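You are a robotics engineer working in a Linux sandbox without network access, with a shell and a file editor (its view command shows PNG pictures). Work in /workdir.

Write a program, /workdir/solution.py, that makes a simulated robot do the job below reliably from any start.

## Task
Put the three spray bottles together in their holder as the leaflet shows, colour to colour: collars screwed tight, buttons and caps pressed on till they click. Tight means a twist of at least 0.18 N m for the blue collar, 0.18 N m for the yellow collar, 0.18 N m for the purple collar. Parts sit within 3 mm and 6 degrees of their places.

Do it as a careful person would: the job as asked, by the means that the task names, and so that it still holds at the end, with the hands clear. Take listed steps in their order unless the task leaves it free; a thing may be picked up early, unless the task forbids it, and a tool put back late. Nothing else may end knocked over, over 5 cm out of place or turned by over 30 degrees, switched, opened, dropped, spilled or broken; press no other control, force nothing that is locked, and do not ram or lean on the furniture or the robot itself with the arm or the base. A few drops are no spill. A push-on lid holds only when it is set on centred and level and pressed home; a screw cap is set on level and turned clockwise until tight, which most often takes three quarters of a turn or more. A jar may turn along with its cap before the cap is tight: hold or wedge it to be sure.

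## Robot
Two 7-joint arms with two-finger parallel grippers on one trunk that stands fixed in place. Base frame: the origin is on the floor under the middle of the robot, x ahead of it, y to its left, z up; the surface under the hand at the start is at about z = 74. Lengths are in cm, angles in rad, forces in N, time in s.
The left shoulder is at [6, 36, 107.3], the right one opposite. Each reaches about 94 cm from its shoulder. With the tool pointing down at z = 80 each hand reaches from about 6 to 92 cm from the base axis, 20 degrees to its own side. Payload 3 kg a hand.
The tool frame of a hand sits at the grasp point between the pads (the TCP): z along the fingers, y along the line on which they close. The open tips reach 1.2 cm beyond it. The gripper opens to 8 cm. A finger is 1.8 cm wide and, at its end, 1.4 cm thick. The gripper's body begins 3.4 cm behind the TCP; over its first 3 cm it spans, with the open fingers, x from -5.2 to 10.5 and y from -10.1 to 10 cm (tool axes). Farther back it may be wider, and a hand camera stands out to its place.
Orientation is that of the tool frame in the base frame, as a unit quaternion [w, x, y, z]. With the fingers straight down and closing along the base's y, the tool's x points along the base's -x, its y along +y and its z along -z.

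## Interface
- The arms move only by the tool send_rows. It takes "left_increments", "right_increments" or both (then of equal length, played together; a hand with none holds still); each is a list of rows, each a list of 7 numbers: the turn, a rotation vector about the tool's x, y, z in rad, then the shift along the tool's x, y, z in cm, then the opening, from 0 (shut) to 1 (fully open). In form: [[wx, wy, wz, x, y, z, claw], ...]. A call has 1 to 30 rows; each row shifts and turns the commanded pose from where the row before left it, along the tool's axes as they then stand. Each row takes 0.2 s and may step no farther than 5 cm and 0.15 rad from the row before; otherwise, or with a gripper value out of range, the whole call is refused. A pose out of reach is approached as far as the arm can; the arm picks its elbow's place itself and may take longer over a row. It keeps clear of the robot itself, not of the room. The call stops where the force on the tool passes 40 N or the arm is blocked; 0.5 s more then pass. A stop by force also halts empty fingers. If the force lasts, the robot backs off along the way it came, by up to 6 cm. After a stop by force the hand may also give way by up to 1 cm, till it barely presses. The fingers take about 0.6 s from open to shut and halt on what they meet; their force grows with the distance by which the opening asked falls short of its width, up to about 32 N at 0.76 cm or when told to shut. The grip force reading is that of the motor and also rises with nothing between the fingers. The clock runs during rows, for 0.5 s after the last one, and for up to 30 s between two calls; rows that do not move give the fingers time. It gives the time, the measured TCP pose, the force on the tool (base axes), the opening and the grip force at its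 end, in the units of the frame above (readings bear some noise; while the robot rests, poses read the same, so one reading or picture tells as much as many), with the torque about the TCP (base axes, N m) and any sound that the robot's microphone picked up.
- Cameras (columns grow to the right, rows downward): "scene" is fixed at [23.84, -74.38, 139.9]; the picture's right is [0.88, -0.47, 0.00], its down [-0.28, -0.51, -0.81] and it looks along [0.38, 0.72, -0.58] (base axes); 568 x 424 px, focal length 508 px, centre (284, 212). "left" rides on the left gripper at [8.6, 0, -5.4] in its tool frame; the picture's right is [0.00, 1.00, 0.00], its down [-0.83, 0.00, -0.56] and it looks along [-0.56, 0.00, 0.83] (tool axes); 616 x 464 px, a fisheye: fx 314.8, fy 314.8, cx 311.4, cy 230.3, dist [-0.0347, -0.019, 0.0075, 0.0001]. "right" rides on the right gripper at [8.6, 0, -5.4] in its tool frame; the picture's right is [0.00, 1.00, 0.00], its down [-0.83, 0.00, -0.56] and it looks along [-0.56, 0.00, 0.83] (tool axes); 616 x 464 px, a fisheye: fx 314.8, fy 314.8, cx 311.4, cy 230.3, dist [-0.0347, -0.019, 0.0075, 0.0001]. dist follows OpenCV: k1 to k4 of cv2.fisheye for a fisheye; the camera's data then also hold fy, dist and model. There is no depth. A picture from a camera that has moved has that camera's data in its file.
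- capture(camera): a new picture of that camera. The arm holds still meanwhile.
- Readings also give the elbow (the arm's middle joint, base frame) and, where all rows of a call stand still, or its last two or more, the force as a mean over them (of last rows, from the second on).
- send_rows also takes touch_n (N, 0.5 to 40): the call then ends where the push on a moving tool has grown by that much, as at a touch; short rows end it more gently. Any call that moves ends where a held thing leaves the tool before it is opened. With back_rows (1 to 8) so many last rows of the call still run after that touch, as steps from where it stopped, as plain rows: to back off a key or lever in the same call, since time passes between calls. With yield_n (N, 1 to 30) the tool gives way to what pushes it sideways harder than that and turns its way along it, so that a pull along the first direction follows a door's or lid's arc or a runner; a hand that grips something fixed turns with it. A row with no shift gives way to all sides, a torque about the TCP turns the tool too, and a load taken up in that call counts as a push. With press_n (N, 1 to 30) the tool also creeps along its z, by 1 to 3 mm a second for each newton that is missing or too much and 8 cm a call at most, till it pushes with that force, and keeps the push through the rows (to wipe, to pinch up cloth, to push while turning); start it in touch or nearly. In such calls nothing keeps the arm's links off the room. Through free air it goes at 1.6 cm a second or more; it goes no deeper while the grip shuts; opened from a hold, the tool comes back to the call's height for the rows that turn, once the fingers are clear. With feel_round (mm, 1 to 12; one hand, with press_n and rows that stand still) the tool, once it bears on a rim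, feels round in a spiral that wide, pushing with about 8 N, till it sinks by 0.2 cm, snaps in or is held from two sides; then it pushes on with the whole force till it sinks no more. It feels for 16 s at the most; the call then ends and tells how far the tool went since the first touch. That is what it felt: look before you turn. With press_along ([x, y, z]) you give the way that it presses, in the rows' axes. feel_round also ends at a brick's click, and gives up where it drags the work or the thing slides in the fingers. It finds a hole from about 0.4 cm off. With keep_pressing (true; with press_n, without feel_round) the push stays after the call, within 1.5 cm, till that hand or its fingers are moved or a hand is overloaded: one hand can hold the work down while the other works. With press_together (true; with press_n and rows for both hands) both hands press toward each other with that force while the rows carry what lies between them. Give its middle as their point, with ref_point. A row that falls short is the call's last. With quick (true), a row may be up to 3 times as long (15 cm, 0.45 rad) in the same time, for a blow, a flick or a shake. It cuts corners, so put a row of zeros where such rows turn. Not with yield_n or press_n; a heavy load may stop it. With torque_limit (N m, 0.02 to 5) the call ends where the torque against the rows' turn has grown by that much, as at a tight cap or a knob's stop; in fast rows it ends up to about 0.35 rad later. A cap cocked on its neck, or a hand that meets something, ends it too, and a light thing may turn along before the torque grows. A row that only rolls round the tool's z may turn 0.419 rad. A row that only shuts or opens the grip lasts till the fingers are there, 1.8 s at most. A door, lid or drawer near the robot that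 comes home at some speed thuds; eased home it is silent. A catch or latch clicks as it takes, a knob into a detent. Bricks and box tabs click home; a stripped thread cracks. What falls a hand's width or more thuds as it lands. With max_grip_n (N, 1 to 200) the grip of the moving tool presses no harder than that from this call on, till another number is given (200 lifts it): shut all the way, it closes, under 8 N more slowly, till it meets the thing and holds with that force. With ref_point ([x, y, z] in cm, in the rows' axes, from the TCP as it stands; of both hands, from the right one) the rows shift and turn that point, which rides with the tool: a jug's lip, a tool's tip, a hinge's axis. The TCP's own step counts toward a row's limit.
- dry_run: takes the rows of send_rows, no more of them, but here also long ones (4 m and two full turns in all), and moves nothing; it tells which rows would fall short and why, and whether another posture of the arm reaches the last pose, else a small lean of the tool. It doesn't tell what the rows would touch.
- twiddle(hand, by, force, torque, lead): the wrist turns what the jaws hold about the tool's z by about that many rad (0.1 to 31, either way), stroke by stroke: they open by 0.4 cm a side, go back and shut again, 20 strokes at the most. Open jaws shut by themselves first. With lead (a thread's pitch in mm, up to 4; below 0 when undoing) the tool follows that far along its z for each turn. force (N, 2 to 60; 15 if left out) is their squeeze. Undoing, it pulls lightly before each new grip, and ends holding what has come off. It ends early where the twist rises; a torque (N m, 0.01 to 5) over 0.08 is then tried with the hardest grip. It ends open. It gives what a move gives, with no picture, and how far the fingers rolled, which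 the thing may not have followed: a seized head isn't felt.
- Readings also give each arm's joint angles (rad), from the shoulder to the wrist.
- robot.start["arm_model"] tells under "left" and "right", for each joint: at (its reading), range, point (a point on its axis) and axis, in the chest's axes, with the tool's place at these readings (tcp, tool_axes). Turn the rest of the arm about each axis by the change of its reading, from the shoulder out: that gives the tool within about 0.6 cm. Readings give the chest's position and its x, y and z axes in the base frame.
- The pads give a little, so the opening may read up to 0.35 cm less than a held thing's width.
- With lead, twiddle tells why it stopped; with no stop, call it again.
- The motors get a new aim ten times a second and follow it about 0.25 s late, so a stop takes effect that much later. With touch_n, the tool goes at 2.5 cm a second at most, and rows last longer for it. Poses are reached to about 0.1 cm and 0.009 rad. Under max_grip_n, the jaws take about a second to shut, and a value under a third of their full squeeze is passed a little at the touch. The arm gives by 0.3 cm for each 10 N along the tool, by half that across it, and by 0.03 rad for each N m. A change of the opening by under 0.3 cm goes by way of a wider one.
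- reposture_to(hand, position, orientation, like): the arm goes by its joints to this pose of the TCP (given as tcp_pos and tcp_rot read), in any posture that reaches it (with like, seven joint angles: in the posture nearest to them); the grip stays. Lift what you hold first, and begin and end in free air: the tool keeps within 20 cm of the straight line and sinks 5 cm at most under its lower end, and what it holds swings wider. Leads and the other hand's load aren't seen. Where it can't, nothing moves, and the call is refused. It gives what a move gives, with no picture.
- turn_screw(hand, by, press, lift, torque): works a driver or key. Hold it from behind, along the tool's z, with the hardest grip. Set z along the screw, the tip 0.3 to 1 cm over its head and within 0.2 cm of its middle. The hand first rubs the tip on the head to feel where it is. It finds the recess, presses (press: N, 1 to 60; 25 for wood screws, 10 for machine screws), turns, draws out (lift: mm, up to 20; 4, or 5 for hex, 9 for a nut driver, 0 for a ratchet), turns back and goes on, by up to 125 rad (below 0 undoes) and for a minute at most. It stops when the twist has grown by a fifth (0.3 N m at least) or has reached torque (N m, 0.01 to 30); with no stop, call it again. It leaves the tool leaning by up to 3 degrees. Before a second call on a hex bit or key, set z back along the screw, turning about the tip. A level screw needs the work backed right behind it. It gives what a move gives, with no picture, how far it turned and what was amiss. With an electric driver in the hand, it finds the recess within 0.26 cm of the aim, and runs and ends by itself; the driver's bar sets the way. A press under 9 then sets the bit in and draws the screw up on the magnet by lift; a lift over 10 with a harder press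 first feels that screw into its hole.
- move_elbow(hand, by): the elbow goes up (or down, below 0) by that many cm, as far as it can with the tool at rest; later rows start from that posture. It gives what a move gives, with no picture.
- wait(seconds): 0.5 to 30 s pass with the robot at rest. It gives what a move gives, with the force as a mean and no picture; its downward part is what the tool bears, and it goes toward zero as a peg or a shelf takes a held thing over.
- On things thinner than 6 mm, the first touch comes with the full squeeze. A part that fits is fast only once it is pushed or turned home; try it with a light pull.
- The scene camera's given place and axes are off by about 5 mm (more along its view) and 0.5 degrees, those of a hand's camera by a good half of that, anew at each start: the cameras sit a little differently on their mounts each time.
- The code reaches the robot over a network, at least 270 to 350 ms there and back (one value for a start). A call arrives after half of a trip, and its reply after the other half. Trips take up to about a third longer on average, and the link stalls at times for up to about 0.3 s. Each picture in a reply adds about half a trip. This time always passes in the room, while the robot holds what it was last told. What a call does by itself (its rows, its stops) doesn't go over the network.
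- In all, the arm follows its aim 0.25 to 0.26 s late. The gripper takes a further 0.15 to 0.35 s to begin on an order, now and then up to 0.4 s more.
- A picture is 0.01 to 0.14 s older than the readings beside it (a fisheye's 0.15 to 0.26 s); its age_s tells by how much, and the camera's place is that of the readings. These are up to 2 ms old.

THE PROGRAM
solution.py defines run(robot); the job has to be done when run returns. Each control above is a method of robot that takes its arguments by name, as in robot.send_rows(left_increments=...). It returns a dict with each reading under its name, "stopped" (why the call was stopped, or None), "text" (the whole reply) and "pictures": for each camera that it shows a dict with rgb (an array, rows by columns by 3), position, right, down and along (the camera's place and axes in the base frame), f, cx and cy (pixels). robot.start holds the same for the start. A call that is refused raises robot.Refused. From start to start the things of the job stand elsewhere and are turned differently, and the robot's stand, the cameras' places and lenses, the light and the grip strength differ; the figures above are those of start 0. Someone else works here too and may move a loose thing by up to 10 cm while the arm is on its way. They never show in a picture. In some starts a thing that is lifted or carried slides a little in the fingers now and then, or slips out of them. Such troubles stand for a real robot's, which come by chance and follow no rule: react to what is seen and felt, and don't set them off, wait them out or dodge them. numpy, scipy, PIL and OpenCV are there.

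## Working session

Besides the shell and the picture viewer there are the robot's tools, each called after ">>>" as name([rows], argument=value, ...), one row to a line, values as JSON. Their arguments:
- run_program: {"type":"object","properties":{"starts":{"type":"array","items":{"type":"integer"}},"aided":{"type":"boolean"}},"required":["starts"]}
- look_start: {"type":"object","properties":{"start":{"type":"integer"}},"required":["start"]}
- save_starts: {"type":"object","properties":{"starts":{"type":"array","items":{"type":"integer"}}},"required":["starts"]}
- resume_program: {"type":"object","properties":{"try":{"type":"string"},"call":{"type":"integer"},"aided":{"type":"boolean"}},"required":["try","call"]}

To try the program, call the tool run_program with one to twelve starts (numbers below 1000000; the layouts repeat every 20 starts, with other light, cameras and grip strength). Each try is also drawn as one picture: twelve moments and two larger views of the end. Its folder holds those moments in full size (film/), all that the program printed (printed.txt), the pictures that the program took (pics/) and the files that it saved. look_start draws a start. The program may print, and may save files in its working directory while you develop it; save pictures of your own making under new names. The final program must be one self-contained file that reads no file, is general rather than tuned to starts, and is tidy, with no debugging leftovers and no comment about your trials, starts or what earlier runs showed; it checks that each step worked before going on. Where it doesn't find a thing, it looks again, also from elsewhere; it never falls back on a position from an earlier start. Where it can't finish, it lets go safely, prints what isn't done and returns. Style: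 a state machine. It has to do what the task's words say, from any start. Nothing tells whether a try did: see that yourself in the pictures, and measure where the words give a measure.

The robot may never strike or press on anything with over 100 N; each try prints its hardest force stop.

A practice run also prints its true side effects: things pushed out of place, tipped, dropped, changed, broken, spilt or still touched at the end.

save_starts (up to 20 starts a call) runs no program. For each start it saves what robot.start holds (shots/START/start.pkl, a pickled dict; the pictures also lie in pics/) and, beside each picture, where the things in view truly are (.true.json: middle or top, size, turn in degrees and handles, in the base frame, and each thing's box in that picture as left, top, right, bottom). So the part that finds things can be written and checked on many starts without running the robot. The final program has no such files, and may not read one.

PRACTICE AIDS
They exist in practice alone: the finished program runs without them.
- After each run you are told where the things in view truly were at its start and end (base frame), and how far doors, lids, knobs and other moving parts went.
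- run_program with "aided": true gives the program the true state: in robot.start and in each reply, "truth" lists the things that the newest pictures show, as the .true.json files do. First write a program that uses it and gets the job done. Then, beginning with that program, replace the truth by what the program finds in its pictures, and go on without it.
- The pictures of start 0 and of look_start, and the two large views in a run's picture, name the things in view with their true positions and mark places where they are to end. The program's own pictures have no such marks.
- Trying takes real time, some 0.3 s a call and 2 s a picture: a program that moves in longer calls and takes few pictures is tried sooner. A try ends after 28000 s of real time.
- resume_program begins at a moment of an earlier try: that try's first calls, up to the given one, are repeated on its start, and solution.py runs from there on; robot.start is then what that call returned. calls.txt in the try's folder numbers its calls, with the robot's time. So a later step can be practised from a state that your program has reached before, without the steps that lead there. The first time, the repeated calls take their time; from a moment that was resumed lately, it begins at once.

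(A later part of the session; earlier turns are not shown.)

```bash
cd /workdir; cat dev/src/d_plan.py; cat dev/lg.py dev/trace.py dev/yellow.py dev/yellow_b.py dev/tv.sh
```

```text
# ---------------------------------------------------------------- what is known of the table

ORDER = ("bottle", "pump", "collar", "button", "cap")


def colour_of(kind, bottle):
    return "white" if kind in ("pump", "button") else bottle


class Scene:
    def __init__(self):
        self.holder = self.stand = self.leaflet = None
        self.loose = []                                     # parts that are not home yet
        self.strays = []                                    # what looks like a part but can't be grasped
        self.stacks = {colour: [] for colour in COLOURS}    # parts in the pockets, lowest first
        self.doubt = np.zeros(WORKSPACE.shape[:2])          # cells that may hold something else
        self.foreign = np.zeros(WORKSPACE.shape[:2], bool)  # cells on and round things of other jobs
        self.front = 0.0                                    # x of the table's front edge

    def fixtures(self):
        return [thing for thing in (self.holder, self.stand, self.leaflet) if thing]

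    @property
    def back(self):
        """How far ahead the table is known to reach; a wall may stand right behind that."""
        if self.leaflet is None:
            return self.holder.pos[0] + 42
        foot = self.leaflet.boxes()[1]
        return max(foot.centre[0] + foot.extent[0], self.holder.pos[0] + 40)

    def things(self, without=()):
        everything = self.fixtures() + self.loose + self.strays + sum(self.stacks.values(), [])
        return [thing for thing in everything if thing not in without]

    def seat_of(self, kind, colour):
        """A part as it will stand when it is home."""
        stack = self.stacks[colour]
        pos = self.holder.pocket(colour) + SHAPES[kind].seat * UP
        if stack:
            pos[:2] = [part for part in stack if part.kind != "button"][-1].pos[:2]
        return Part(kind, colour_of(kind, colour), pos, self.holder.rot)

    def loose_like(self, model):
        return [part for part in self.loose if part.name == model.name]

    def add_parts(self, views, kind, colour, count):
        """Takes up as many parts of a kind and colour as are missing, if the pictures show them."""
        found = []
        if kind == "pump" and self.stand:
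            slots = [self.stand.pos + self.stand.rot @ [0, y, 0] for y in Stand.SLOTS]
            found = [sight_part(views, Part(kind, colour, slot), 1.0, self.fixtures()) for slot in slots]
        elif kind != "pump" and count:
            found = find_parts(views, kind, colour, self.things())
        self.add_found(found, count)
        if kind == "pump" and self.stand:
            self.centre_stand()

    def centre_stand(self):
        """Corrects the stand's rough place by the pumps in its slots."""
        pumps = [within(part, self.stand.pos, self.stand.rot).pos for part in self.loose if part.kind == "pump"]
        pumps = np.array([pos for pos in pumps if abs(pos[2]) < 0.3 and abs(pos[0]) < 1.5]).reshape(-1, 3)
        slots = np.array([min(Stand.SLOTS, key=lambda slot: abs(slot - y)) for y in pumps[:, 1]])
        if len(set(slots)) > 1:
            slant, across = np.polyfit(slots, pumps[:, 0], 1)
            shift = self.stand.rot @ [across, np.mean(pumps[:, 1] - slots), 0]
            self.stand.pos, self.stand.rot = self.stand.pos + shift, spun(-slant) @ self.stand.rot

    def add_found(self, found, count):
        """Takes up the first few of some scored sightings that are sure and new."""
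        for part, score in found:
            known = any(part.is_at(other) for other in self.loose + self.strays)
            if count and score > FOUND and not known and not self.is_foreign(part):
                self.loose.append(part)
                count -= 1

    def add_seated(self, views, kind, colour):
        """Takes up a part that has come to stand on its seat or above it."""
        stack = self.stacks[colour]
        part, score = sight_seated(views, self.seat_of(kind, colour), stack, self.things(without=stack))
        if score > 0.5:
            self.loose.append(part)

    def follow_stand(self, views):
        """If the stand has been moved, notes its new place and forgets the pumps at the old one."""
        new = find_stand(views, 1) if self.stand is None or stand_is_gone(views, self.stand) else None
        if new:
            self.stand = new
            self.loose = [part for part in self.loose if part.kind != "pump" or part.lying]

    def refit_stack(self, view, colour, others=()):
        """Updates the places of the parts in a pocket, within their play, if the picture bears them out."""
        stack, pocket = self.stacks[colour], self.holder.pocket(colour)
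        blockers = self.things(without=stack) + list(others)
        found, _ = locate([view], [stack], 0.25, blockers)
        found, support = fit([view], found, (0.1, 0.1, 0, 0, 0, 0.04), blockers)
        for i, part in enumerate(found if support > 0.6 else ()):
            rest = blockers + found[:i] + found[i + 1:]
            (single,), own = fit([view], [part], (0.05, 0.05, 0, 0, 0, 0), rest)
            part = single if own > 0.6 and len(view.edges_of([single], rest)) > 28 else part
            if np.linalg.norm((part.pos - pocket)[:2]) < 0.3:
                stack[i] = part

    def top_sits(self, view, colour, rise, slack):
        """Tells whether the picture shows the top part of a stack upright, so much above its seat."""
        self.refit_stack(view, colour)
        top = self.stacks[colour][-1:]
        (seen,), support = fit([view], top, (0.05, 0.05, 0.3, 0.03, 0.03, 0), self.things(without=top))
        error = seen.pos[2] - self.seat_of(seen.kind, colour).pos[2] - rise
        return support > 0.55 and abs(error) < slack and seen.tilt < 0.08

    def note_doubts(self, views):
        """Marks what is neither bare table nor a known thing; on the table it weighs more."""
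        bare, cells = bare_table(views), WORKSPACE + TABLE * UP
        doubt = ~bare
        for box in boxes_of(self.things()):
            doubt &= box.gap(cells + 0.3 * UP) > 1.5
        patches, _ = ndimage.label(bare)
        table = patches == np.bincount(patches[bare]).argmax()
        hull = cv2.convexHull(np.argwhere(table)[:, ::-1].astype(np.int32))
        inside = cv2.fillConvexPoly(np.zeros(bare.shape, np.uint8), hull, 1)
        self.doubt = ndimage.binary_opening(doubt, np.ones((3, 3))) * (0.15 + 0.85 * inside)
        self.front = np.percentile(WORKSPACE[table][:, 0], 4)
        shown = doubt & (sum(view.sees(cells, self.fixtures()) for view in views) > 1)
        patches, _ = ndimage.label(shown & ndimage.binary_erosion(inside, iterations=int(6 / CELL), border_value=1))
        clutter = (patches > 0) & (np.bincount(patches.ravel())[patches] * CELL ** 2 > 30)
        beyond = ndimage.binary_opening(shown, np.ones((14, 14))) | (inside.cumsum(axis=0) < 3)
        self.foreign = ndimage.binary_dilation(clutter, iterations=int(3.5 / CELL)) | beyond

    def is_foreign(self, part):
        return self.foreign[cells_under(part.middle)]

    def doubts_under(self, points, height=11.0):
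        """For those of the points that are low, the doubt about the place under them."""
        return self.doubt[cells_under(points[points[:, 2] < TABLE + height])]

    def ventures(self, skin, pose):
        """Tells whether the hand is low over ground beside or behind the job, where furniture may stand."""
        points = skin @ pose.rot.T + pose.pos
        return np.count_nonzero(self.doubts_under(points[points[:, 0] > self.front], 22.0)) > 5

    def roomy_spots(self, near):
        """Bare places on the table, far from tall things, the best first."""
        spots = WORKSPACE[::4, ::4] + TABLE * UP
        room = np.minimum(CELL * ndimage.distance_transform_edt(self.doubt == 0)[::4, ::4] - 4, 8.0)
        for thing in self.things():
            small = isinstance(thing, Part) and thing.kind != "bottle"
            for box in thing.boxes():
                room = np.minimum(room, 2 * box.gap(spots) - 6 if small else box.gap(spots) - 6)
        score = room - 0.08 * np.linalg.norm(spots - near, axis=-1)
        return spots[room > 0][np.argsort(-score[room > 0])]


# ---------------------------------------------------------------- choosing poses

PITCHES = (0.0, 0.1, -0.1, 0.2, -0.2, 0.3, -0.3, 0.4, -0.4, 0.5, -0.5, 0.65, 0.8)
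OFFSETS = (0.0, 0.3, -0.3, 0.6, -0.6)
HOVER = 7.0
AWKWARD = 4.0
CEILING = 110.0


@dataclass(eq=False)
class Plan:
    """How a part is picked up, and whether it then goes home or is only set down elsewhere."""
    part: Part
    arm: Arm = None
    grasp: Pose = None
    cost: float = math.inf
    homeward: bool = True
    spare: float = 0.0      # for a part that is taken askew: the further opening that it needs,
    shut_on: Part = None    # and roughly where it is once the fingers have shut


def cheapest(plans):
    return min(plans, key=lambda plan: plan.cost)


def askew_holds(part):
    """Other ways to take a lying part: a stand-in to aim at, the part once gripped, and the opening needed."""
    shape, skin = part.shape, part.skin()
    if not shape.holds:
        upright = replace(part, pos=np.r_[part.middle[:2], part.lowest], rot=np.eye(3))
        yield upright, upright, math.hypot(shape.width, shape.top)
    for (along, up), angle in itertools.product(shape.holds, spread(1.2, 0.3)):
        pivot, turn = part.at(shape.grip + along), spun(angle)
        shut_on = replace(part, pos=pivot + turn @ (part.pos - pivot), rot=turn @ part.rot)
        axis = unit(shut_on.rot[:, 2] * [1, 1, 0])
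        between = (skin - pivot)[np.abs((skin - pivot) @ axis) < 1.3]
        aim = replace(shut_on, pos=shut_on.pos + along * axis + up * UP)
        yield aim, shut_on, 2 * np.abs(between @ np.cross(axis, UP)).max()


def gripped(part, arm):
    """A part in the tool frame, as the fingers have centred and squared it."""
    held = within(part, arm.pose.pos, arm.rot)
    axis, closing = unit(held.rot[:, 2] * [1, 0, 1]), np.array([0.0, 1.0, 0.0])
    return replace(held, pos=held.pos * [1, 0, 1], rot=np.column_stack([np.cross(closing, axis), closing, axis]))


def upright_pitch(held):
    """The pitch at which a part, given in the tool frame, stands upright."""
    return math.atan2(held.rot[0, 2], -held.rot[2, 2])


def resting_pitch(held):
    """The pitch for setting a held part down, and how many quarter turns it then lacks to upright."""
    upright, low, high = upright_pitch(held), min(PITCHES), max(PITCHES)
    pitches = [upright - math.copysign(quarters * math.pi / 2, upright) for quarters in range(3)]
    quarters = next(i for i, pitch in enumerate(pitches) if low - 0.32 < pitch < high + 0.32)
    return min(high, max(low, pitches[quarters])), quarters


def holding_pose(held, seat, yaw):
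    """The tool pose at which the held part stands upright on the seat."""
    pose = Pose(seat.pos, yaw, upright_pitch(held))
    return replace(pose, pos=seat.pos - pose.rot @ held.pos)


def grasp_pose(part, yaw, pitch, offset=0.0):
    """The pose in which the fingers hold a part and their tips stay above its lowest face."""
    pose, shape = Pose(part.pos, yaw, pitch), part.shape
    lean = math.acos(min(1.0, abs(pose.rot[:, 2] @ part.rot[:, 2])))
    height = shape.grip + tip_depth(lean) - tip_depth(0.0)
    pos = part.at(shape.top - height if part.tilt > 2.4 else height) + spun(yaw) @ [offset, 0, 0]
    pos[2] = max(pos[2], part.lowest + tip_depth(pitch) + 0.2)
    return replace(pose, pos=pos)


class Planner:
    def __init__(self, scene, arms):
        self.scene, self.arms = scene, arms
        self.failed = []        # plans that have failed

    def yaws_for(self, arm, part):
        """The yaws at which the fingers close squarely on a part."""
        if part.lying:
            square, step = math.atan2(part.rot[1, 2], part.rot[0, 2]), math.pi
        elif part.kind == "bottle":
            square, step = heading(part.rot), math.pi / 2
        else:
            nearest = min(self.scene.fixtures(), key=lambda thing: thing.boxes()[0].gap(part.pos))
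            square, step = heading(nearest.rot), math.pi / 16
        bearing = arm.bearing(part.pos)
        yaws = bearing + wrapped(square - bearing, step) + spread(2 * math.pi, step)
        return [yaw for yaw in yaws if TWIST_RANGE[0] <= arm.side * (yaw - bearing) <= TWIST_RANGE[1]]

    def crowding(self, skin, pose, wrist, boxes):
        """How tight a pose is for the hand; infinite if it would touch something."""
        body = HAND_SKIN @ pose.rot.T + pose.pos
        room = min(clearance(skin, pose, boxes, 1.6, 0.12), 2 * (body[:, 2].min() - TABLE))
        if wrist[2] < TABLE + 22:
            room = min(room, min(box.gap(wrist) for box in boxes) - WRIST_RADIUS)
        if room < 0.12:
            return math.inf
        doubt = min(3.0, self.scene.doubts_under(body).sum() / 80)
        return 2.0 * (1.6 - room) ** 2 + 20 * max(0.0, 0.4 - room) + doubt

    def best_pose(self, arm, options, part, things, bound=math.inf, spare=0.0):
        """Of poses with their own costs, the one with the least strain and crowding, and its cost."""
        things = [thing for thing in things
                  if not isinstance(thing, Part) or np.linalg.norm((thing.middle - part.middle)[:2]) > 0.8]
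        boxes, skin = boxes_of(things), hand_skin(part.shape.width + spare + FINGER_ROOM)
        near = [thing for thing in things if np.linalg.norm(thing.pos - part.pos) < 25]
        ranked = [(cost + max(arm.strain(pose), arm.strain(pose.raised(12))), pose) for pose, cost in options]
        best = None, math.inf
        for cost, pose in sorted(ranked, key=lambda item: item[0]):
            if cost >= min(bound, best[1]):
                break
            eye, mark = pose.pos + pose.rot @ arm.camera.seat_pos, part.at(max(0.3, part.shape.top - 2))[None]
            cost += self.crowding(skin, pose, arm.wrist(pose), boxes)
            if cost < best[1]:
                cost += sum(any(thing.covers(eye + rise * UP, mark)[0] for thing in near) for rise in (3, HOVER))
                best = min(best, (pose, cost), key=lambda item: item[1])
        return best

    def grasps(self, arm, part, pitch, offset, homeward):
        """The grasps at one pitch and offset, each with its cost."""
        for yaw in self.yaws_for(arm, part):
            pose = grasp_pose(part, yaw, pitch, offset)
            _, quarters = resting_pitch(within(part, pose.pos, pose.rot))
            if quarters == 0 or not homeward:
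                failures = sum(plan.arm is arm and plan.part.is_at(part) and abs(plan.grasp.yaw - yaw) < 0.5
                               and abs(plan.grasp.pitch - pitch) < 0.25 for plan in self.failed)
                yield pose, 8 * quarters + 5 * failures

    def picking(self, part, busy_arm, seat=None, things=None, spare=0.0):
        """The arm and grasp that suit picking a part up and, given its seat, putting it home."""
        best, things = Plan(part), things or self.scene.things()
< truncated lines 291-365 >
...m.strain(replace(pose, pitch=0.0)) + 0.03 * abs(pose.yaw - arm.pose.yaw)
                cost = self.best_pose(arm, [(pose, own)], replace(held, pos=spot), things, best[1])[1]
                if quarters == 1 and cost < best[1]:
                    cost += self.raising(arm, carried(held, pose.pos, pose.rot), seat)
                best = min(best, (pose, cost), key=lambda item: item[1])
            if best[1] < (AWKWARD if quarters == 1 else 1.0):
                break
        return best[0]

    def crossing(self, arm, goal, opening, held):
        """Poses that lead from above the hand to above the goal. A load stays low, so that it can't fall far."""
        start, boxes = arm.pose, boxes_of(self.scene.things()) + [TABLE_TOP]
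        skin = np.vstack([hand_skin(opening)[::5]] + [box.skin(1.0) for box in (held.boxes() if held else [])])
        radius = min(40.0, *(np.linalg.norm((pose.pos - arm.shoulder)[:2]) for pose in (start, goal)))
        stride, margin = (CARRYING_STRIDE, 2.0) if held else (STRIDE, 2.5)
        length = max(np.linalg.norm((goal.pos - start.pos)[:2]), abs(goal.yaw - start.yaw) * STRIDE / TURN_STRIDE)
        poses = [start.towards(goal, k) for k in np.linspace(0, 1, 2 + int(1.1 * length / stride))]
        for pose in poses:
            outward = (pose.pos - arm.shoulder) * [1, 1, 0]
            pose.pos += unit(outward) * max(0.0, radius - np.linalg.norm(outward))

        def is_clear(pose):
            if held:
                unsure = (self.scene.doubts_under(skin @ pose.rot.T + pose.pos) > 0.5).sum() > 5
            else:
                unsure = self.scene.ventures(skin, pose)
            return not unsure and clearance(skin, pose, boxes, margin, margin) >= margin

        levels = np.arange(start.pos[2] + margin if held else max(start.pos[2], goal.pos[2]), CEILING, 1.0)
        needs = [next((z for z in levels if is_clear(pose.at_height(z))), CEILING) for pose in poses]
        needs[-1] = max(needs[-1], goal.pos[2])
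        needs = ndimage.maximum_filter1d(needs, 3 if held else 2 * len(poses))
        heights = np.minimum(np.maximum.accumulate(needs), np.maximum.accumulate(needs[::-1])[::-1])
        return [pose.at_height(z) for pose, z in zip(poses, heights)]

    def clearing(self, busy_arm):
        """A plan to move a part away that the filled holder would hem in; None if there is no need."""
        scene = self.scene
        for part in scene.loose:
            if part.kind in ORDER[2:] and scene.holder.boxes()[0].gap(part.pos) < 10:
                stacks = [scene.seat_of(kind, colour) for kind in ORDER[:ORDER.index(part.kind) + 1]
                          for colour in COLOURS]
                later = self.picking(part, busy_arm, things=scene.fixtures() + stacks)
                if later.cost > AWKWARD and (now := self.picking(part, busy_arm)).cost < later.cost:
                    return now
        return None
import sys,pickle,glob; sys.path.insert(0,'/workdir/dev')
import sol
from sol import *
from PIL import Image
np.set_printoptions(precision=2,suppress=True,linewidth=200)
def unplain(x):
    if isinstance(x,tuple) and len(x)==2 and x[0] in('Part','Holder','Stand','Leaflet'): return getattr(sol,x[0])(**x[1])
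    if isinstance(x,dict): return {k:unplain(v) for k,v in x.items()}
    if isinstance(x,list): return [unplain(v) for v in x]
    return x
class Log:
    def __init__(s,run):
        s.L=pickle.load(open(sorted(glob.glob(f"/workdir/runs/{run}/log.pkl")+glob.glob(f"/workdir/runs/{run}_*/log.pkl"))[0],'rb')); s.cams={}
        for l in s.L:
            c=s.cams.setdefault(l['cam'],Camera.__new__(Camera)); c.seat_pos,c.seat_rot=l['seat']; c.correction=l['corr']; c.table_tint=l['tint']
    def __len__(s): return len(s.L)
    def __getitem__(s,i):
        l=s.L[i]; p=dict(l['pic']); p['rgb']=cv2.imdecode(p['rgb'],1); v=View(p,s.cams[l['cam']],l['w'])
        v.job=unplain(l['job']); v.scene=Scene(); v.scene.__dict__.update({k:x for k,x in v.job['scene'].items() if x is not None}); v.truth=l['truth']; v.tag=l['tag']; v.n=i; v.l=l
        return v
def crop(v,things,size=None,out=400,blockers=(),gain=1.3,centre=None):
    uv=v.project(v.edges_of(things,blockers)[:,:3]) if things else np.zeros((0,2))
    if centre is not None: c=v.project(np.array(centre,float))
    elif len(uv): c=(uv.min(0)+uv.max(0))/2
    else: c=v.middle
    size=size or (np.ptp(uv,axis=0).max()/2+15 if len(uv) else 300); s=out/(2*size)
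    M=np.array([[s,0,-(c[0]-size)*s],[0,s,-(c[1]-size)*s]])
    im=cv2.warpAffine(np.clip(v.rgb*float(gain),0,255).astype(np.uint8),M,(out,out),flags=cv2.INTER_CUBIC)
    for p in uv: cv2.circle(im,tuple((M@np.r_[p,1]*16).astype(int).tolist()),18,(255,0,0),-1,cv2.LINE_AA,4)
    im=im[::-1,::-1].copy(); cv2.putText(im,f'{getattr(v,"n","")} {getattr(v,"tag","")}',(3,12),0,.45,(255,255,0)); return im
def sheet(ims,cols=4,path='/tmp/a.png'):
    ims=list(ims); ims+=[ims[0]*0]*(-len(ims)%cols)
    Image.fromarray(np.vstack([np.hstack(ims[i:i+cols]) for i in range(0,len(ims),cols)])).save(path)


# ---- development tracing
import pickle as _pickle, time as _time, traceback as _tb, copy as _copy
np.set_printoptions(precision=2, suppress=True, linewidth=220)
_LOG, _JOB, _CALLS, _SEEN = [], [], [0], {}
_out = open('trace.txt', 'w')
def _say(*a):
    print(*a, file=_out, flush=True)
def _state(job):
    d = {k: v for k, v in job.__dict__.items() if k not in ('robot', 'arms', 'arm', 'views', 'plan', 'planner', 'parking')}
    d['part'] = job.plan.part
    d['scene'] = dict(job.scene.__dict__, doubt=None)
    def plain(x):
        if isinstance(x, (Part, Holder, Stand, Leaflet)): return (type(x).__name__, _copy.deepcopy(x.__dict__))
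        if isinstance(x, dict): return {k: plain(v) for k, v in x.items()}
        if isinstance(x, list): return [plain(v) for v in x]
        return x if isinstance(x, (int, float, str, tuple, np.ndarray, type(None))) else None
    return plain(d)
def _look(self):
    r = self.robot.capture(camera=self.name); pic = r['pictures'][self.name]; _CALLS[0] += 1; self.listen(r)
    if 'heard' in r['text']: _say('   HEARD IN LOOK', [l for l in r['text'].split('\n') if 'heard' in l])
    v = View(pic, self.camera, self.width); v.n = len(_LOG)
    p = dict(pic); p['rgb'] = cv2.imencode('.jpg', np.asarray(pic['rgb']), [cv2.IMWRITE_JPEG_QUALITY, 98, cv2.IMWRITE_JPEG_SAMPLING_FACTOR, cv2.IMWRITE_JPEG_SAMPLING_FACTOR_444])[1]
    _LOG.append(dict(cam=self.name, pic=p, p=self.pose.pos, R=self.rot, w=self.width, truth=r.get('truth'), call=_CALLS[0], tag=_JOB[1],
                     corr=self.camera.correction.copy(), seat=(self.camera.seat_pos, self.camera.seat_rot), tint=self.camera.table_tint, job=_state(_JOB[0])))
    tr = ''
    job = _JOB[0]
    if r.get('truth') and job.plan and job.plan.part and _JOB[1] != 'map':
        me = job.lost or job.plan.part; ts = [t for t in r['truth'] if t['name'] == ('spray' if me.colour == 'white' else me.colour) + ' ' + me.kind]
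        if ts:
            t = min(ts, key=lambda t: np.linalg.norm(np.array(t['centre']) - self.pose.pos)); tr = f"TRUE {t['centre']} foot {t['foot_top_z'][0]} yaw {t['yaw']} tilt {t['tilt']}"
            if job.held:
                c = v.tool_rot.T @ (np.array(t['centre']) - v.tool_pos); m = job.held.at((job.held.shape.top + job.held.shape.bottom) / 2)
                tr += f' DIN {c - m}' + (' SLIP' if np.linalg.norm(c - m) > 0.25 or t['tilt'] > 2 else '')
    for t in r.get('truth') or []:
        c = np.array(t['centre']); old = _SEEN.setdefault(t['name'], [])
        if all(np.linalg.norm(c - o) > 0.6 for o in old):
            near_hand = any(np.linalg.norm((c - a.pose.pos)[:2]) < 1.5 for a in job.arms) and _JOB[1] in ('seat', 'release', 'screw', 'carry')
            if not near_hand and _JOB[1] not in ('survey', 'calibrate', 'map') and any(k in t['name'] for k in SHAPES): _say('   MOVED', t, [o.tolist() for o in old[:3]])
            old.append(c)
    _say(f'   look #{v.n} call {_CALLS[0]}', tr)
    return v
Arm.look = _look
_send = Arm.send
def _send2(self, steps, turn=0.0, **o):
    r = _send(self, steps, turn, **o); _CALLS[0] += 1
    ex = [l[:110] for l in self.reply['text'].split('\n') if not l.startswith(('time_s', 'left_', 'right_', 'chest', 'left joints', 'right joints', 'stops so far'))]
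    ex = ['TOUCH' if 'changed by as much' in l else l for l in ex]
    _say(f"   {self.name[0]}{_CALLS[0]} t={self.reply['time_s']} n={len(steps)} p={self.pose.pos} y={self.pose.yaw:.2f} pt={self.pose.pitch:.2f} w={self.width} f={self.force.round(1)} mz={self.twist_felt} q35={self.joints[2]:.1f},{self.joints[4]:.1f}", *[f'{k}={x}' for k, x in o.items() if k != 'press_along'], *ex)
    return r
Arm.send = _send2
_tw = Arm.twiddle
def _tw2(self, *a):
    r = _tw(self, *a); _CALLS[0] += 1
    ex = [l[:160] for l in self.reply['text'].split('\n') if not l.startswith(('time_s', 'left_', 'right_', 'chest', 'left joints', 'right joints', 'stops so far'))]
    _say(f"   twiddle {_CALLS[0]} t={self.reply['time_s']} p={self.pose.pos} y={self.pose.yaw:.2f} w={self.width}", *ex)
    return r
Arm.twiddle = _tw2
def _wrap(name, show):
    f = getattr(Job, name)
    def g(self, *a, **k):
        r = f(self, *a, **k); _say('  ', name, show(self, a, r)); return r
    setattr(Job, name, g)
def _wrap_state(name):
    f = getattr(Job, name)
    def g(self):
        _JOB[:] = [self, name]; _say(name.upper(), self.steps[:1], f'cpu {_time.process_time():.0f}'); return f(self)
    setattr(Job, name, g)
for _s in State:
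    if _s is not State.DONE: _wrap_state(_s.name.lower())
_wrap('sight_seat', lambda s, a, r: f'{r.pos} err {(r.pos - a[1].pos)}')
def _wrapc(cls, name, show):
    f = getattr(cls, name)
    def g(self, *a, **k):
        r = f(self, *a, **k); _say('  ', name, show(self, a, r)); return r
    setattr(cls, name, g)
def _plan(s, a, r): return r and f'{r.part} {r.part and r.part.pos} cost {r.cost:.2f} ' + (f'{r.arm.name} yaw {r.grasp.yaw:.2f} pitch {r.grasp.pitch} home {r.homeward} at {r.grasp.pos}' if r.arm else '')
_wrapc(Planner, 'fetching', _plan); _wrapc(Planner, 'clearing', _plan); _wrapc(Planner, 'screwing', _plan)
_wrapc(Planner, 'parking', lambda s, a, r: r and f'{r.pos} yaw {r.yaw:.2f} pitch {r.pitch:.2f}')
_FIT = [None]
_fit = fit
def fit(*a, **k):
    r = _fit(*a, **k); _FIT.append(r); del _FIT[:-12]; return r
_wrapc(Scene, 'top_sits', lambda s, a, r: f'{r} {_FIT[-1][0][0]} rise {_FIT[-1][0][0].pos[2] - s.seat_of(_FIT[-1][0][0].kind, a[1]).pos[2]:.2f} tilt {_FIT[-1][0][0].tilt:.3f} sup {_FIT[-1][1]:.2f}')
_resight = resight
def resight(v, p, b):
    _FIT[:] = []; r = _resight(v, p, b); _say('   resight', r and f'{r.pos} off {r.pos - p.pos} tilt {r.tilt:.2f}', 'sup', [round(f[1], 2) for f in _FIT]); return r
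_held = locate_held
def locate_held(v, p, b):
    r = _held(v, p, b); _say('   held', r[0].pos, f'tilt {r[0].tilt:.3f} off {r[0].pos - p.pos} sup {r[1]:.2f}'); return r
_slipped = locate_slipped
def locate_slipped(v, p, b):
    _FIT[:] = []; r = _slipped(v, p, b)
    if r: _say('   SLID', r.pos, f'tilt {r.tilt:.3f} off {r.pos - p.pos} px {pixels_apart(v, p, r):.1f} sup', [round(f[1], 2) for f in _FIT])
    return r
_wrap('align', lambda s, a, r: f'home {r[1]:.2f}')
_seated = sight_seated
def sight_seated(*a):
    r = _seated(*a); _say(f'   seated {r[0].pos} {r[1]:.2f}'); return r
_calib = calibrate
def calibrate(c, v, h):
    r = _calib(c, v, h); _say('   calib', len(v), c.correction[:3], c.correction[3:] * 1000, r[0].pos, f'{heading(r[0].rot):.4f} {r[1]:.2f}'); return r
_find = find_parts
def find_parts(views, kind, colour, *a):
    r = _find(views, kind, colour, *a); _say('   find', colour, kind, *[f'{p.pos[:2]} {s:.2f}' for p, s in r[:5]]); return r
_fallen = find_fallen
def find_fallen(views, model, centre, reach, things):
    r = _fallen(views, model, centre, reach, things)
    _say('   fallen', model, len(views), reach, *[f'{p.middle} ax {p.rot[:, 2]} {s:.2f} |' for p, s in r[:3]])
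    if r and reach < 10 and model.kind in ('cap', 'button'):
        p = r[0][0]; _say('   hollow', *[f"{'top' if h else 'bottom'} {x:.2f}/{w:.2f}" for v in views for h in (0.0, p.shape.top) for x, w in [hollowness(v, p, h, things)] if w])
    return r
_print = print
def print(*a, **k):
    _print(*a, **k)
    if 'file' not in k: _say('!!', *a)
_run = run
def run(robot):
    try:
        _run(robot)
    except Exception:
        _say(_tb.format_exc()); raise
    finally:
        _pickle.dump(_LOG, open('log.pkl', 'wb'))

# ---- practice harness: only the yellow bottle, then its release many times over
_map = Job.map
def _map2(self):
    r = _map(self); self.steps = [s for s in self.steps if s[1] == 'yellow']; return r
Job.map = _map2
def _where(job, tag):
    job.arm.look(); ts = [(t['name'], t['centre'], t['yaw'], t['tilt']) for t in _LOG[-1]['truth'] if t['name'] in ('yellow bottle', 'yellow cap')]
    _say('   WHERE', tag, ts); return any(t[1][2] > 86.6 or t[3] > 3 for t in ts)
_let_go = Job.let_go
def _let_go2(self, rise):
    if not (self.held and self.held.kind == 'cap'): return _let_go(self, rise)
    arm, rng = self.arm, np.random.default_rng(1); grip = replace(arm.pose, pos=np.r_[arm.pose.pos[:2], 87.12])
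    _let_go(self, rise)
    for i in range(45):
        if _where(self, i): print('JUMPED', i); break
        arm.follow([replace(grip, pos=grip.pos + np.r_[rng.normal(0, 0.05, 2), 0])], stride=1.0)
        arm.set_opening(0.0); arm.shift(rng.uniform(0.1, 0.3) * UP)
        _let_go(self, rise)
Job.let_go = _let_go2

# ---- practice harness: only the yellow bottle, then its release many times over
_map = Job.map
def _map2(self):
    r = _map(self); self.steps = [s for s in self.steps if s[1] == 'yellow']; return r
Job.map = _map2
def _where(job, tag):
    job.arm.look(); ts = [(t['name'], t['centre'], t['yaw'], t['tilt']) for t in _LOG[-1]['truth'] if t['name'] in ('yellow bottle', 'yellow cap')]
    _say('   WHERE', tag, ts); return any(t[1][2] > 86.6 or t[3] > 3 for t in ts)
_let_go = Job.let_go
def _let_go2(self, rise):
    if not (self.held and self.held.kind == 'cap'): return _let_go(self, rise)
    arm, rng = self.arm, np.random.default_rng(1); grip = replace(arm.pose, pos=np.r_[arm.pose.pos[:2], 87.12])
    arm.rest(4, press_n=6, press_along=(arm.rot.T @ -UP).tolist()); _let_go(self, rise)
    for i in range(45):
        if _where(self, i): print('JUMPED', i); break
        arm.follow([replace(grip, pos=grip.pos + np.r_[rng.normal(0, 0.05, 2), 0])], stride=1.0)
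        arm.set_opening(0.0); arm.shift(rng.uniform(0.1, 0.3) * UP); arm.rest(4, press_n=6, press_along=(arm.rot.T @ -UP).tolist())
        _let_go(self, rise)
Job.let_go = _let_go2
#!/bin/bash
# key lines of a trace
grep -nE "INJECTED|^!!|fallen|hollow|fetching|parking|SLID|SLIP|stopped|MOVED|Traceback|Error" runs/$1/trace.txt | grep -vE "fetching.*pitch 0.0 home True" | sed -E "s/'size': \[[^]]*\], //; s/'(name|centre|yaw|tilt)': //g; s/, 'foot_top_z.*//; s/  +/ /g; s/ q35=[^ ]*//; s/; the commanded pose.*//" | cut -c1-${2:-190}
```

```bash
cd /workdir; sed -n 288,368p dev/src/d_plan.py; ls runs | tail -14; grep -n "RELEASE \[('cap'" runs/036_start227/trace.txt
```

```text
    def picking(self, part, busy_arm, seat=None, things=None, spare=0.0):
        """The arm and grasp that suit picking a part up and, given its seat, putting it home."""
        best, things = Plan(part), things or self.scene.things()
        offsets = OFFSETS[:1] if part.lying or part.kind in ("bottle", "pump") else OFFSETS
        for offset, pitch, arm in itertools.product(offsets, PITCHES, self.arms):
            cost = 2.5 * abs(pitch) + 7 * abs(offset) + 0.3 * (arm is not busy_arm)
            hides_seat = seat and part.kind in ("collar", "cap") and pitch > 0.55
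            if cost >= best.cost or hides_seat:
                continue
            options = self.grasps(arm, part, pitch, offset, bool(seat))
            grasp, picking = self.best_pose(arm, options, part, things, best.cost - cost, spare)
            cost += picking
            if seat and grasp:
                cost += self.placing(arm, within(part, grasp.pos, grasp.rot), seat, grasp.yaw, best.cost - cost)[1]
            if cost < best.cost:
                best = Plan(part, arm, grasp, cost, bool(seat), spare)
        return best

    def picking_askew(self, part, busy_arm):
        """A plan to move a part that lies where the fingers can't close on it in the usual way."""
        plans, things = [Plan(part)], self.scene.things(without=[part])
        for aim, shut_on, width in askew_holds(part) if part.lying else ():
            free = min(box.gap(shut_on.skin()).min() for box in boxes_of(things)) > -0.1
            if free and width + FINGER_ROOM < FULL_OPENING:
                plan = self.picking(aim, busy_arm, things=things, spare=width - part.shape.width)
                cost = plan.cost + 0.5 * width + 0.3 * np.linalg.norm(aim.pos - part.pos)
                plans.append(replace(plan, part=part, cost=cost, shut_on=shut_on))
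        return cheapest(plans)

    def placing(self, arm, held, seat, yaw_now, bound=math.inf):
        options = [(holding_pose(held, seat, yaw), 0.03 * abs(yaw - yaw_now)) for yaw in self.yaws_for(arm, seat)]
        return self.best_pose(arm, options, seat, self.scene.things(), bound)

    def fetching(self, seat, busy_arm):
        """The plan for a seat; failing that, one that stands its part up, or moves it or a neighbour away."""
        parts = self.scene.loose_like(seat)
        plan = cheapest([Plan(None)] + [self.picking(part, busy_arm, seat) for part in parts
                                        if part.tilt < 0.3 or part.kind == "pump"])
        neighbours = [other for other in self.scene.loose if other not in parts and other.kind != "pump"
                      and any(np.linalg.norm(other.pos - part.pos) < 12 for part in parts)]
        for others, picking in ((parts, self.picking), (parts, self.picking_askew), (neighbours, self.picking)):
            if others and plan.arm is None:
                plan = cheapest(picking(part, busy_arm) for part in others)
        return plan

    def screwing(self, collar, busy_arm):
        plans = []
        for arm in self.arms:
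            options = [(grasp_pose(collar, yaw, 0.0), 0.5 * (arm is not busy_arm))
                       for yaw in self.yaws_for(arm, collar)]
            plans.append(Plan(collar, arm, *self.best_pose(arm, options, collar, self.scene.things())))
        return cheapest(plans)

    def raising(self, arm, part, seat):
        """The cost of bringing a part upright that is about to be laid down; its top should face the arm."""
        rot = spun(math.atan2(part.rot[1, 2], part.rot[0, 2])) @ turned([0, part.shape.lying_tilt, 0])
        part = part.posed(rot)
        part.pos += (TABLE - part.lowest) * UP
        if min(box.gap(part.skin()).min() for box in boxes_of(self.scene.things())) < 2.0:
            return math.inf
        handy = rot[:, 2] @ unit(arm.shoulder - part.pos) > 0.4
        cost = self.picking(part, arm, seat if part.kind == "pump" else None).cost if handy else math.inf
        return min(cost, 2 * AWKWARD) + self.scene.doubts_under(part.skin()).sum()

    def parking(self, arm, held, seat):
        """A pose that sets the held part down where it can be picked up well; None if there is none."""
        pitch, quarters = resting_pitch(held)
        if held.kind == "pump":
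            pitch, quarters = arm.pose.pitch, 1
            if carried(held, 0.0, arm.rot).tilt < 0.8:
                return None
        rot = Pose(arm.pose.pos, 0.0, pitch).rot
        height = max(0.1 + tip_depth(pitch), -carried(held, 0.0, rot).lowest)
        best, things = (None, math.inf), self.scene.things()
        for spot in self.scene.roomy_spots(arm.pose.pos)[:900:10]:
            for twist in spread(math.pi, math.pi / 8):
                pose = Pose(spot + height * UP, arm.yaw_for(spot, twist), pitch)
                own = arm.strain(replace(pose, pitch=0.0)) + 0.03 * abs(pose.yaw - arm.pose.yaw)
                cost = self.best_pose(arm, [(pose, own)], replace(held, pos=spot), things, best[1])[1]
                if quarters == 1 and cost < best[1]:
                    cost += self.raising(arm, carried(held, pose.pos, pose.rot), seat)
035_start226
035_start229
036_start212
036_start214
036_start215
036_start217
036_start218
036_start219
036_start220
036_start221
036_start223
036_start225
036_start227
036_start228
678:RELEASE [('cap', 'blue')] cpu 62
711:RELEASE [('cap', 'yellow')] cpu 62
744:RELEASE [('cap', 'purple')] cpu 63
```

```bash
cd /workdir; sed -n 715,790p runs/036_start227/trace.txt | cut -c1-220
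```

```text
   top_sits True yellow cap rise -0.00 tilt 0.013 sup 0.85
CHOOSE [('cap', 'purple')] cpu 63
   fetching purple cap [ 39.68 -44.41  74.  ] cost 0.29 right yaw -0.17 pitch 0.1 home True at [ 39.68 -44.41  76.68]
APPROACH [('cap', 'purple')] cpu 63
   r431 t=1026.6 n=1 p=[ 43.91 -11.94  92.88] y=0.98 pt=0.00 w=4.04 f=[-0.1  0.   0.3] mz=0.0 q35=0.5,0.0
   r432 t=1030.0 n=13 p=[ 39.63 -44.14  83.57] y=-0.17 pt=0.10 w=4.17 f=[-0.3  0.4  0.2] mz=0.03 q35=0.1,-0.0
   look #104 call 433 TRUE [39.6, -44.4, 75.8] foot 74.0 yaw 151.0 tilt 0
   resight [ 39.7  -44.39  74.  ] off [0.02 0.02 0.  ] tilt 0.00 sup [0.88]
GRASP [('cap', 'purple')] cpu 63
   r434 t=1034.1 n=7 p=[ 39.82 -44.51  76.87] y=-0.17 pt=0.10 w=4.17 f=[0.  0.2 0. ] mz=0.0 q35=0.1,-0.1 touch_n=4
   r435 t=1035.1 n=1 p=[ 39.66 -44.42  76.75] y=-0.17 pt=0.10 w=4.17 f=[-0.1 -0.2 -0.5] mz=-0.03 q35=0.1,-0.1 touch_n=4
   r436 t=1036.9 n=2 p=[ 39.71 -44.43  76.76] y=-0.17 pt=0.09 w=3.03 f=[ 0.2 -0.3  3. ] mz=-0.02 q35=0.1,-0.1
CARRY [('cap', 'purple')] cpu 63
   r437 t=1038.2 n=2 p=[ 39.61 -44.41  79.69] y=-0.17 pt=0.09 w=3.01 f=[ 0.1 -0.2 -0.9] mz=-0.01 q35=0.1,-0.1
   r438 t=1044.4 n=27 p=[ 43.86 -20.44  92.95] y=0.39 pt=0.09 w=3.01 f=[-0.6 -0.5 -0.1] mz=0.0 q35=0.5,0.1
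   r439 t=1045.6 n=1 p=[ 43.77 -20.57  91.9 ] y=0.39 pt=0.10 w=3.01 f=[ 0.3  0.3 -0.3] mz=-0.01 q35=0.5,0.1 touch_n=6
SEAT [('cap', 'purple')] cpu 63
   look #105 call 440 TRUE [43.7, -20.6, 91.0] foot 89.1 yaw -177.0 tilt 1 DIN [ 0.05  0.03 -0.07]
   held [ 43.71 -20.59  89.13] tilt 0.000 off [-0.03  0.03 -0.  ] sup 0.94
   held [ 43.71 -20.59  89.13] tilt 0.000 off [-0.03  0.03 -0.  ] sup 0.94
   sight_seat [ 43.8  -20.48  84.5 ] err [ 0.09  0.1  -4.63]
   r441 t=1048.8 n=5 p=[ 43.95 -20.53  88.32] y=0.39 pt=0.09 w=3.01 f=[0.9 0.3 0.1] mz=0.03 q35=0.5,0.0 touch_n=4
   look #106 call 442 TRUE [43.8, -20.6, 87.4] foot 85.5 yaw -177.0 tilt 1 DIN [ 0.12  0.02 -0.03]
   held [ 43.87 -20.55  85.56] tilt 0.001 off [-0.05  0.02  0.  ] sup 0.89
   sight_seat [ 43.82 -20.46  84.5 ] err [-0.04  0.09 -1.06]
   r443 t=1050.5 n=1 p=[ 43.92 -20.37  88.17] y=0.39 pt=0.09 w=3.01 f=[0.2 0.1 0.1] mz=0.04 q35=0.5,-0.0 touch_n=4
   align home 87.26
   r444 t=1052.5 n=7 p=[ 43.95 -20.36  87.38] y=0.39 pt=0.09 w=3.01 f=[ 1.6 -0.7 -0.1] mz=0.02 q35=0.5,-0.0 touch_n=8 heard: snap TOUCH
   r445 t=1054.5 n=6 p=[ 43.9  -20.39  87.3 ] y=0.39 pt=0.08 w=2.97 f=[ 0.5 -1.2  5.3] mz=0.0 q35=0.5,-0.0 press_n=6
RELEASE [('cap', 'purple')] cpu 63
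   r446 t=1056.6 n=2 p=[ 43.92 -20.38  87.3 ] y=0.39 pt=0.08 w=4.1 f=[ 1.   0.4 -0.8] mz=0.02 q35=0.5,-0.0
   r447 t=1058.0 n=3 p=[ 43.83 -20.34  90.98] y=0.39 pt=0.09 w=4.1 f=[-0.3 -0.8 -1. ] mz=0.0 q35=0.5,0.1
   MOVED {'name': 'purple bottle', 'centre': [45.2, -19.1, 80.5], 'size': [4.2, 4.2, 9.2], 'yaw': 166.0, 'tilt': 55, 'foot_top_z': [75.4, 85.5]} [[59.3, -8.3, 78.6], [43.8, -20.5, 83.8], [43.8, -20.4, 82.1]]
   MOVED {'name': 'spray pump', 'centre': [46.2, -18.0, 81.5], 'size': [2.3, 2.3, 10.8], 'yaw': -51.0, 'tilt': 55, 'foot_top_z': [77.2, 85.7]} [[61.0, -34.8, 80.9], [61.1, -40.3, 80.9], [61.3, -45.8, 80.9]]
   MOVED {'name': 'purple collar', 'centre': [47.7, -16.3, 83.1], 'size': [3.5, 3.5, 2.3], 'yaw': -16.0, 'tilt': 55, 'foot_top_z': [80.4, 85.7]} [[33.1, 1.8, 75.1], [43.9, -20.5, 89.8], [43.8, -20.6, 85.7]]
   MOVED {'name': 'spray button', 'centre': [49.2, -14.7, 84.5], 'size': [1.5, 1.5, 1.5], 'yaw': -45.0, 'tilt': 55, 'foot_top_z': [83.4, 85.6]} [[53.4, -14.8, 74.7], [38.4, -18.6, 74.7], [68.0, -47.7, 74.7]]
   MOVED {'name': 'purple cap', 'centre': [49.0, -14.8, 84.5], 'size': [3.1, 3.1, 3.7], 'yaw': 168.0, 'tilt': 55, 'foot_top_z': [81.6, 87.3]} [[39.6, -44.4, 75.8], [43.7, -20.6, 91.0], [43.8, -20.6, 87.4]]
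   look #107 call 448 TRUE [49.0, -14.8, 84.5] foot 81.6 yaw 168.0 tilt 55
   top_sits False purple cap rise -0.06 tilt 0.042 sup 0.42
   r449 t=1059.6 n=1 p=[ 44.08 -20.47  94.03] y=0.39 pt=0.09 w=4.1 f=[ 0.2 -0.9  0. ] mz=-0.04 q35=0.4,0.1
   r450 t=1061.5 n=5 p=[ 44.77 -19.71  94.04] y=0.59 pt=0.30 w=7.99 f=[ 0.1  0.1 -0.3] mz=0.03 q35=0.5,-0.0
   MOVED {'name': 'purple bottle', 'centre': [54.0, -15.4, 76.3], 'size': [4.2, 4.2, 9.2], 'yaw': 73.0, 'tilt': 95, 'foot_top_z': [73.8, 78.8]} [[59.3, -8.3, 78.6], [43.8, -20.5, 83.8], [43.8, -20.4, 82.1]]
   MOVED {'name': 'spray pump', 'centre': [54.5, -13.7, 76.1], 'size': [2.3, 2.3, 10.8], 'yaw': -20.0, 'tilt': 95, 'foot_top_z': [74.0, 78.1]} [[61.0, -34.8, 80.9], [61.1, -40.3, 80.9], [61.3, -45.8, 80.9]]
   MOVED {'name': 'purple collar', 'centre': [55.3, -11.1, 75.9], 'size': [3.5, 3.5, 2.3], 'yaw': -87.0, 'tilt': 95, 'foot_top_z': [74.0, 77.8]} [[33.1, 1.8, 75.1], [43.9, -20.5, 89.8], [43.8, -20.6, 85.7]]
   MOVED {'name': 'spray button', 'centre': [56.1, -8.6, 75.6], 'size': [1.5, 1.5, 1.5], 'yaw': -21.0, 'tilt': 95, 'foot_top_z': [74.5, 76.7]} [[53.4, -14.8, 74.7], [38.4, -18.6, 74.7], [68.0, -47.7, 74.7]]
   MOVED {'name': 'purple cap', 'centre': [56.0, -8.8, 75.7], 'size': [3.1, 3.1, 3.7], 'yaw': 40.0, 'tilt': 95, 'foot_top_z': [73.9, 77.5]} [[39.6, -44.4, 75.8], [43.7, -20.6, 91.0], [43.8, -20.6, 87.4]]
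   look #108 call 451 TRUE [56.0, -8.8, 75.7] foot 73.9 yaw 40.0 tilt 95
   top_sits False purple cap rise 0.16 tilt 0.025 sup 0.40
   r452 t=1065.5 n=13 p=[ 43.21 -19.12  94.03] y=1.99 pt=0.30 w=7.99 f=[-0.2  0.1  0.2] mz=-0.01 q35=0.5,-0.3
   look #109 call 453 TRUE [56.0, -8.8, 75.7] foot 73.9 yaw 40.0 tilt 95
   top_sits False purple cap rise 0.05 tilt 0.010 sup 0.29
CHOOSE [] cpu 64
FINISH [] cpu 64
   r454 t=1067.6 n=3 p=[ 43.05 -19.06 106.01] y=1.99 pt=0.30 w=7.99 f=[-0.4 -0.3 -1.3] mz=-0.04 q35=0.4,-0.2
   r455 t=1072.0 n=18 p=[ 42.05 -52.08 105.97] y=0.01 pt=0.00 w=7.99 f=[-0.1  0.2 -0.3] mz=0.0 q35=0.1,0.0
!! not done: cap of the purple bottle: it clicked, but is not seen in its place
```

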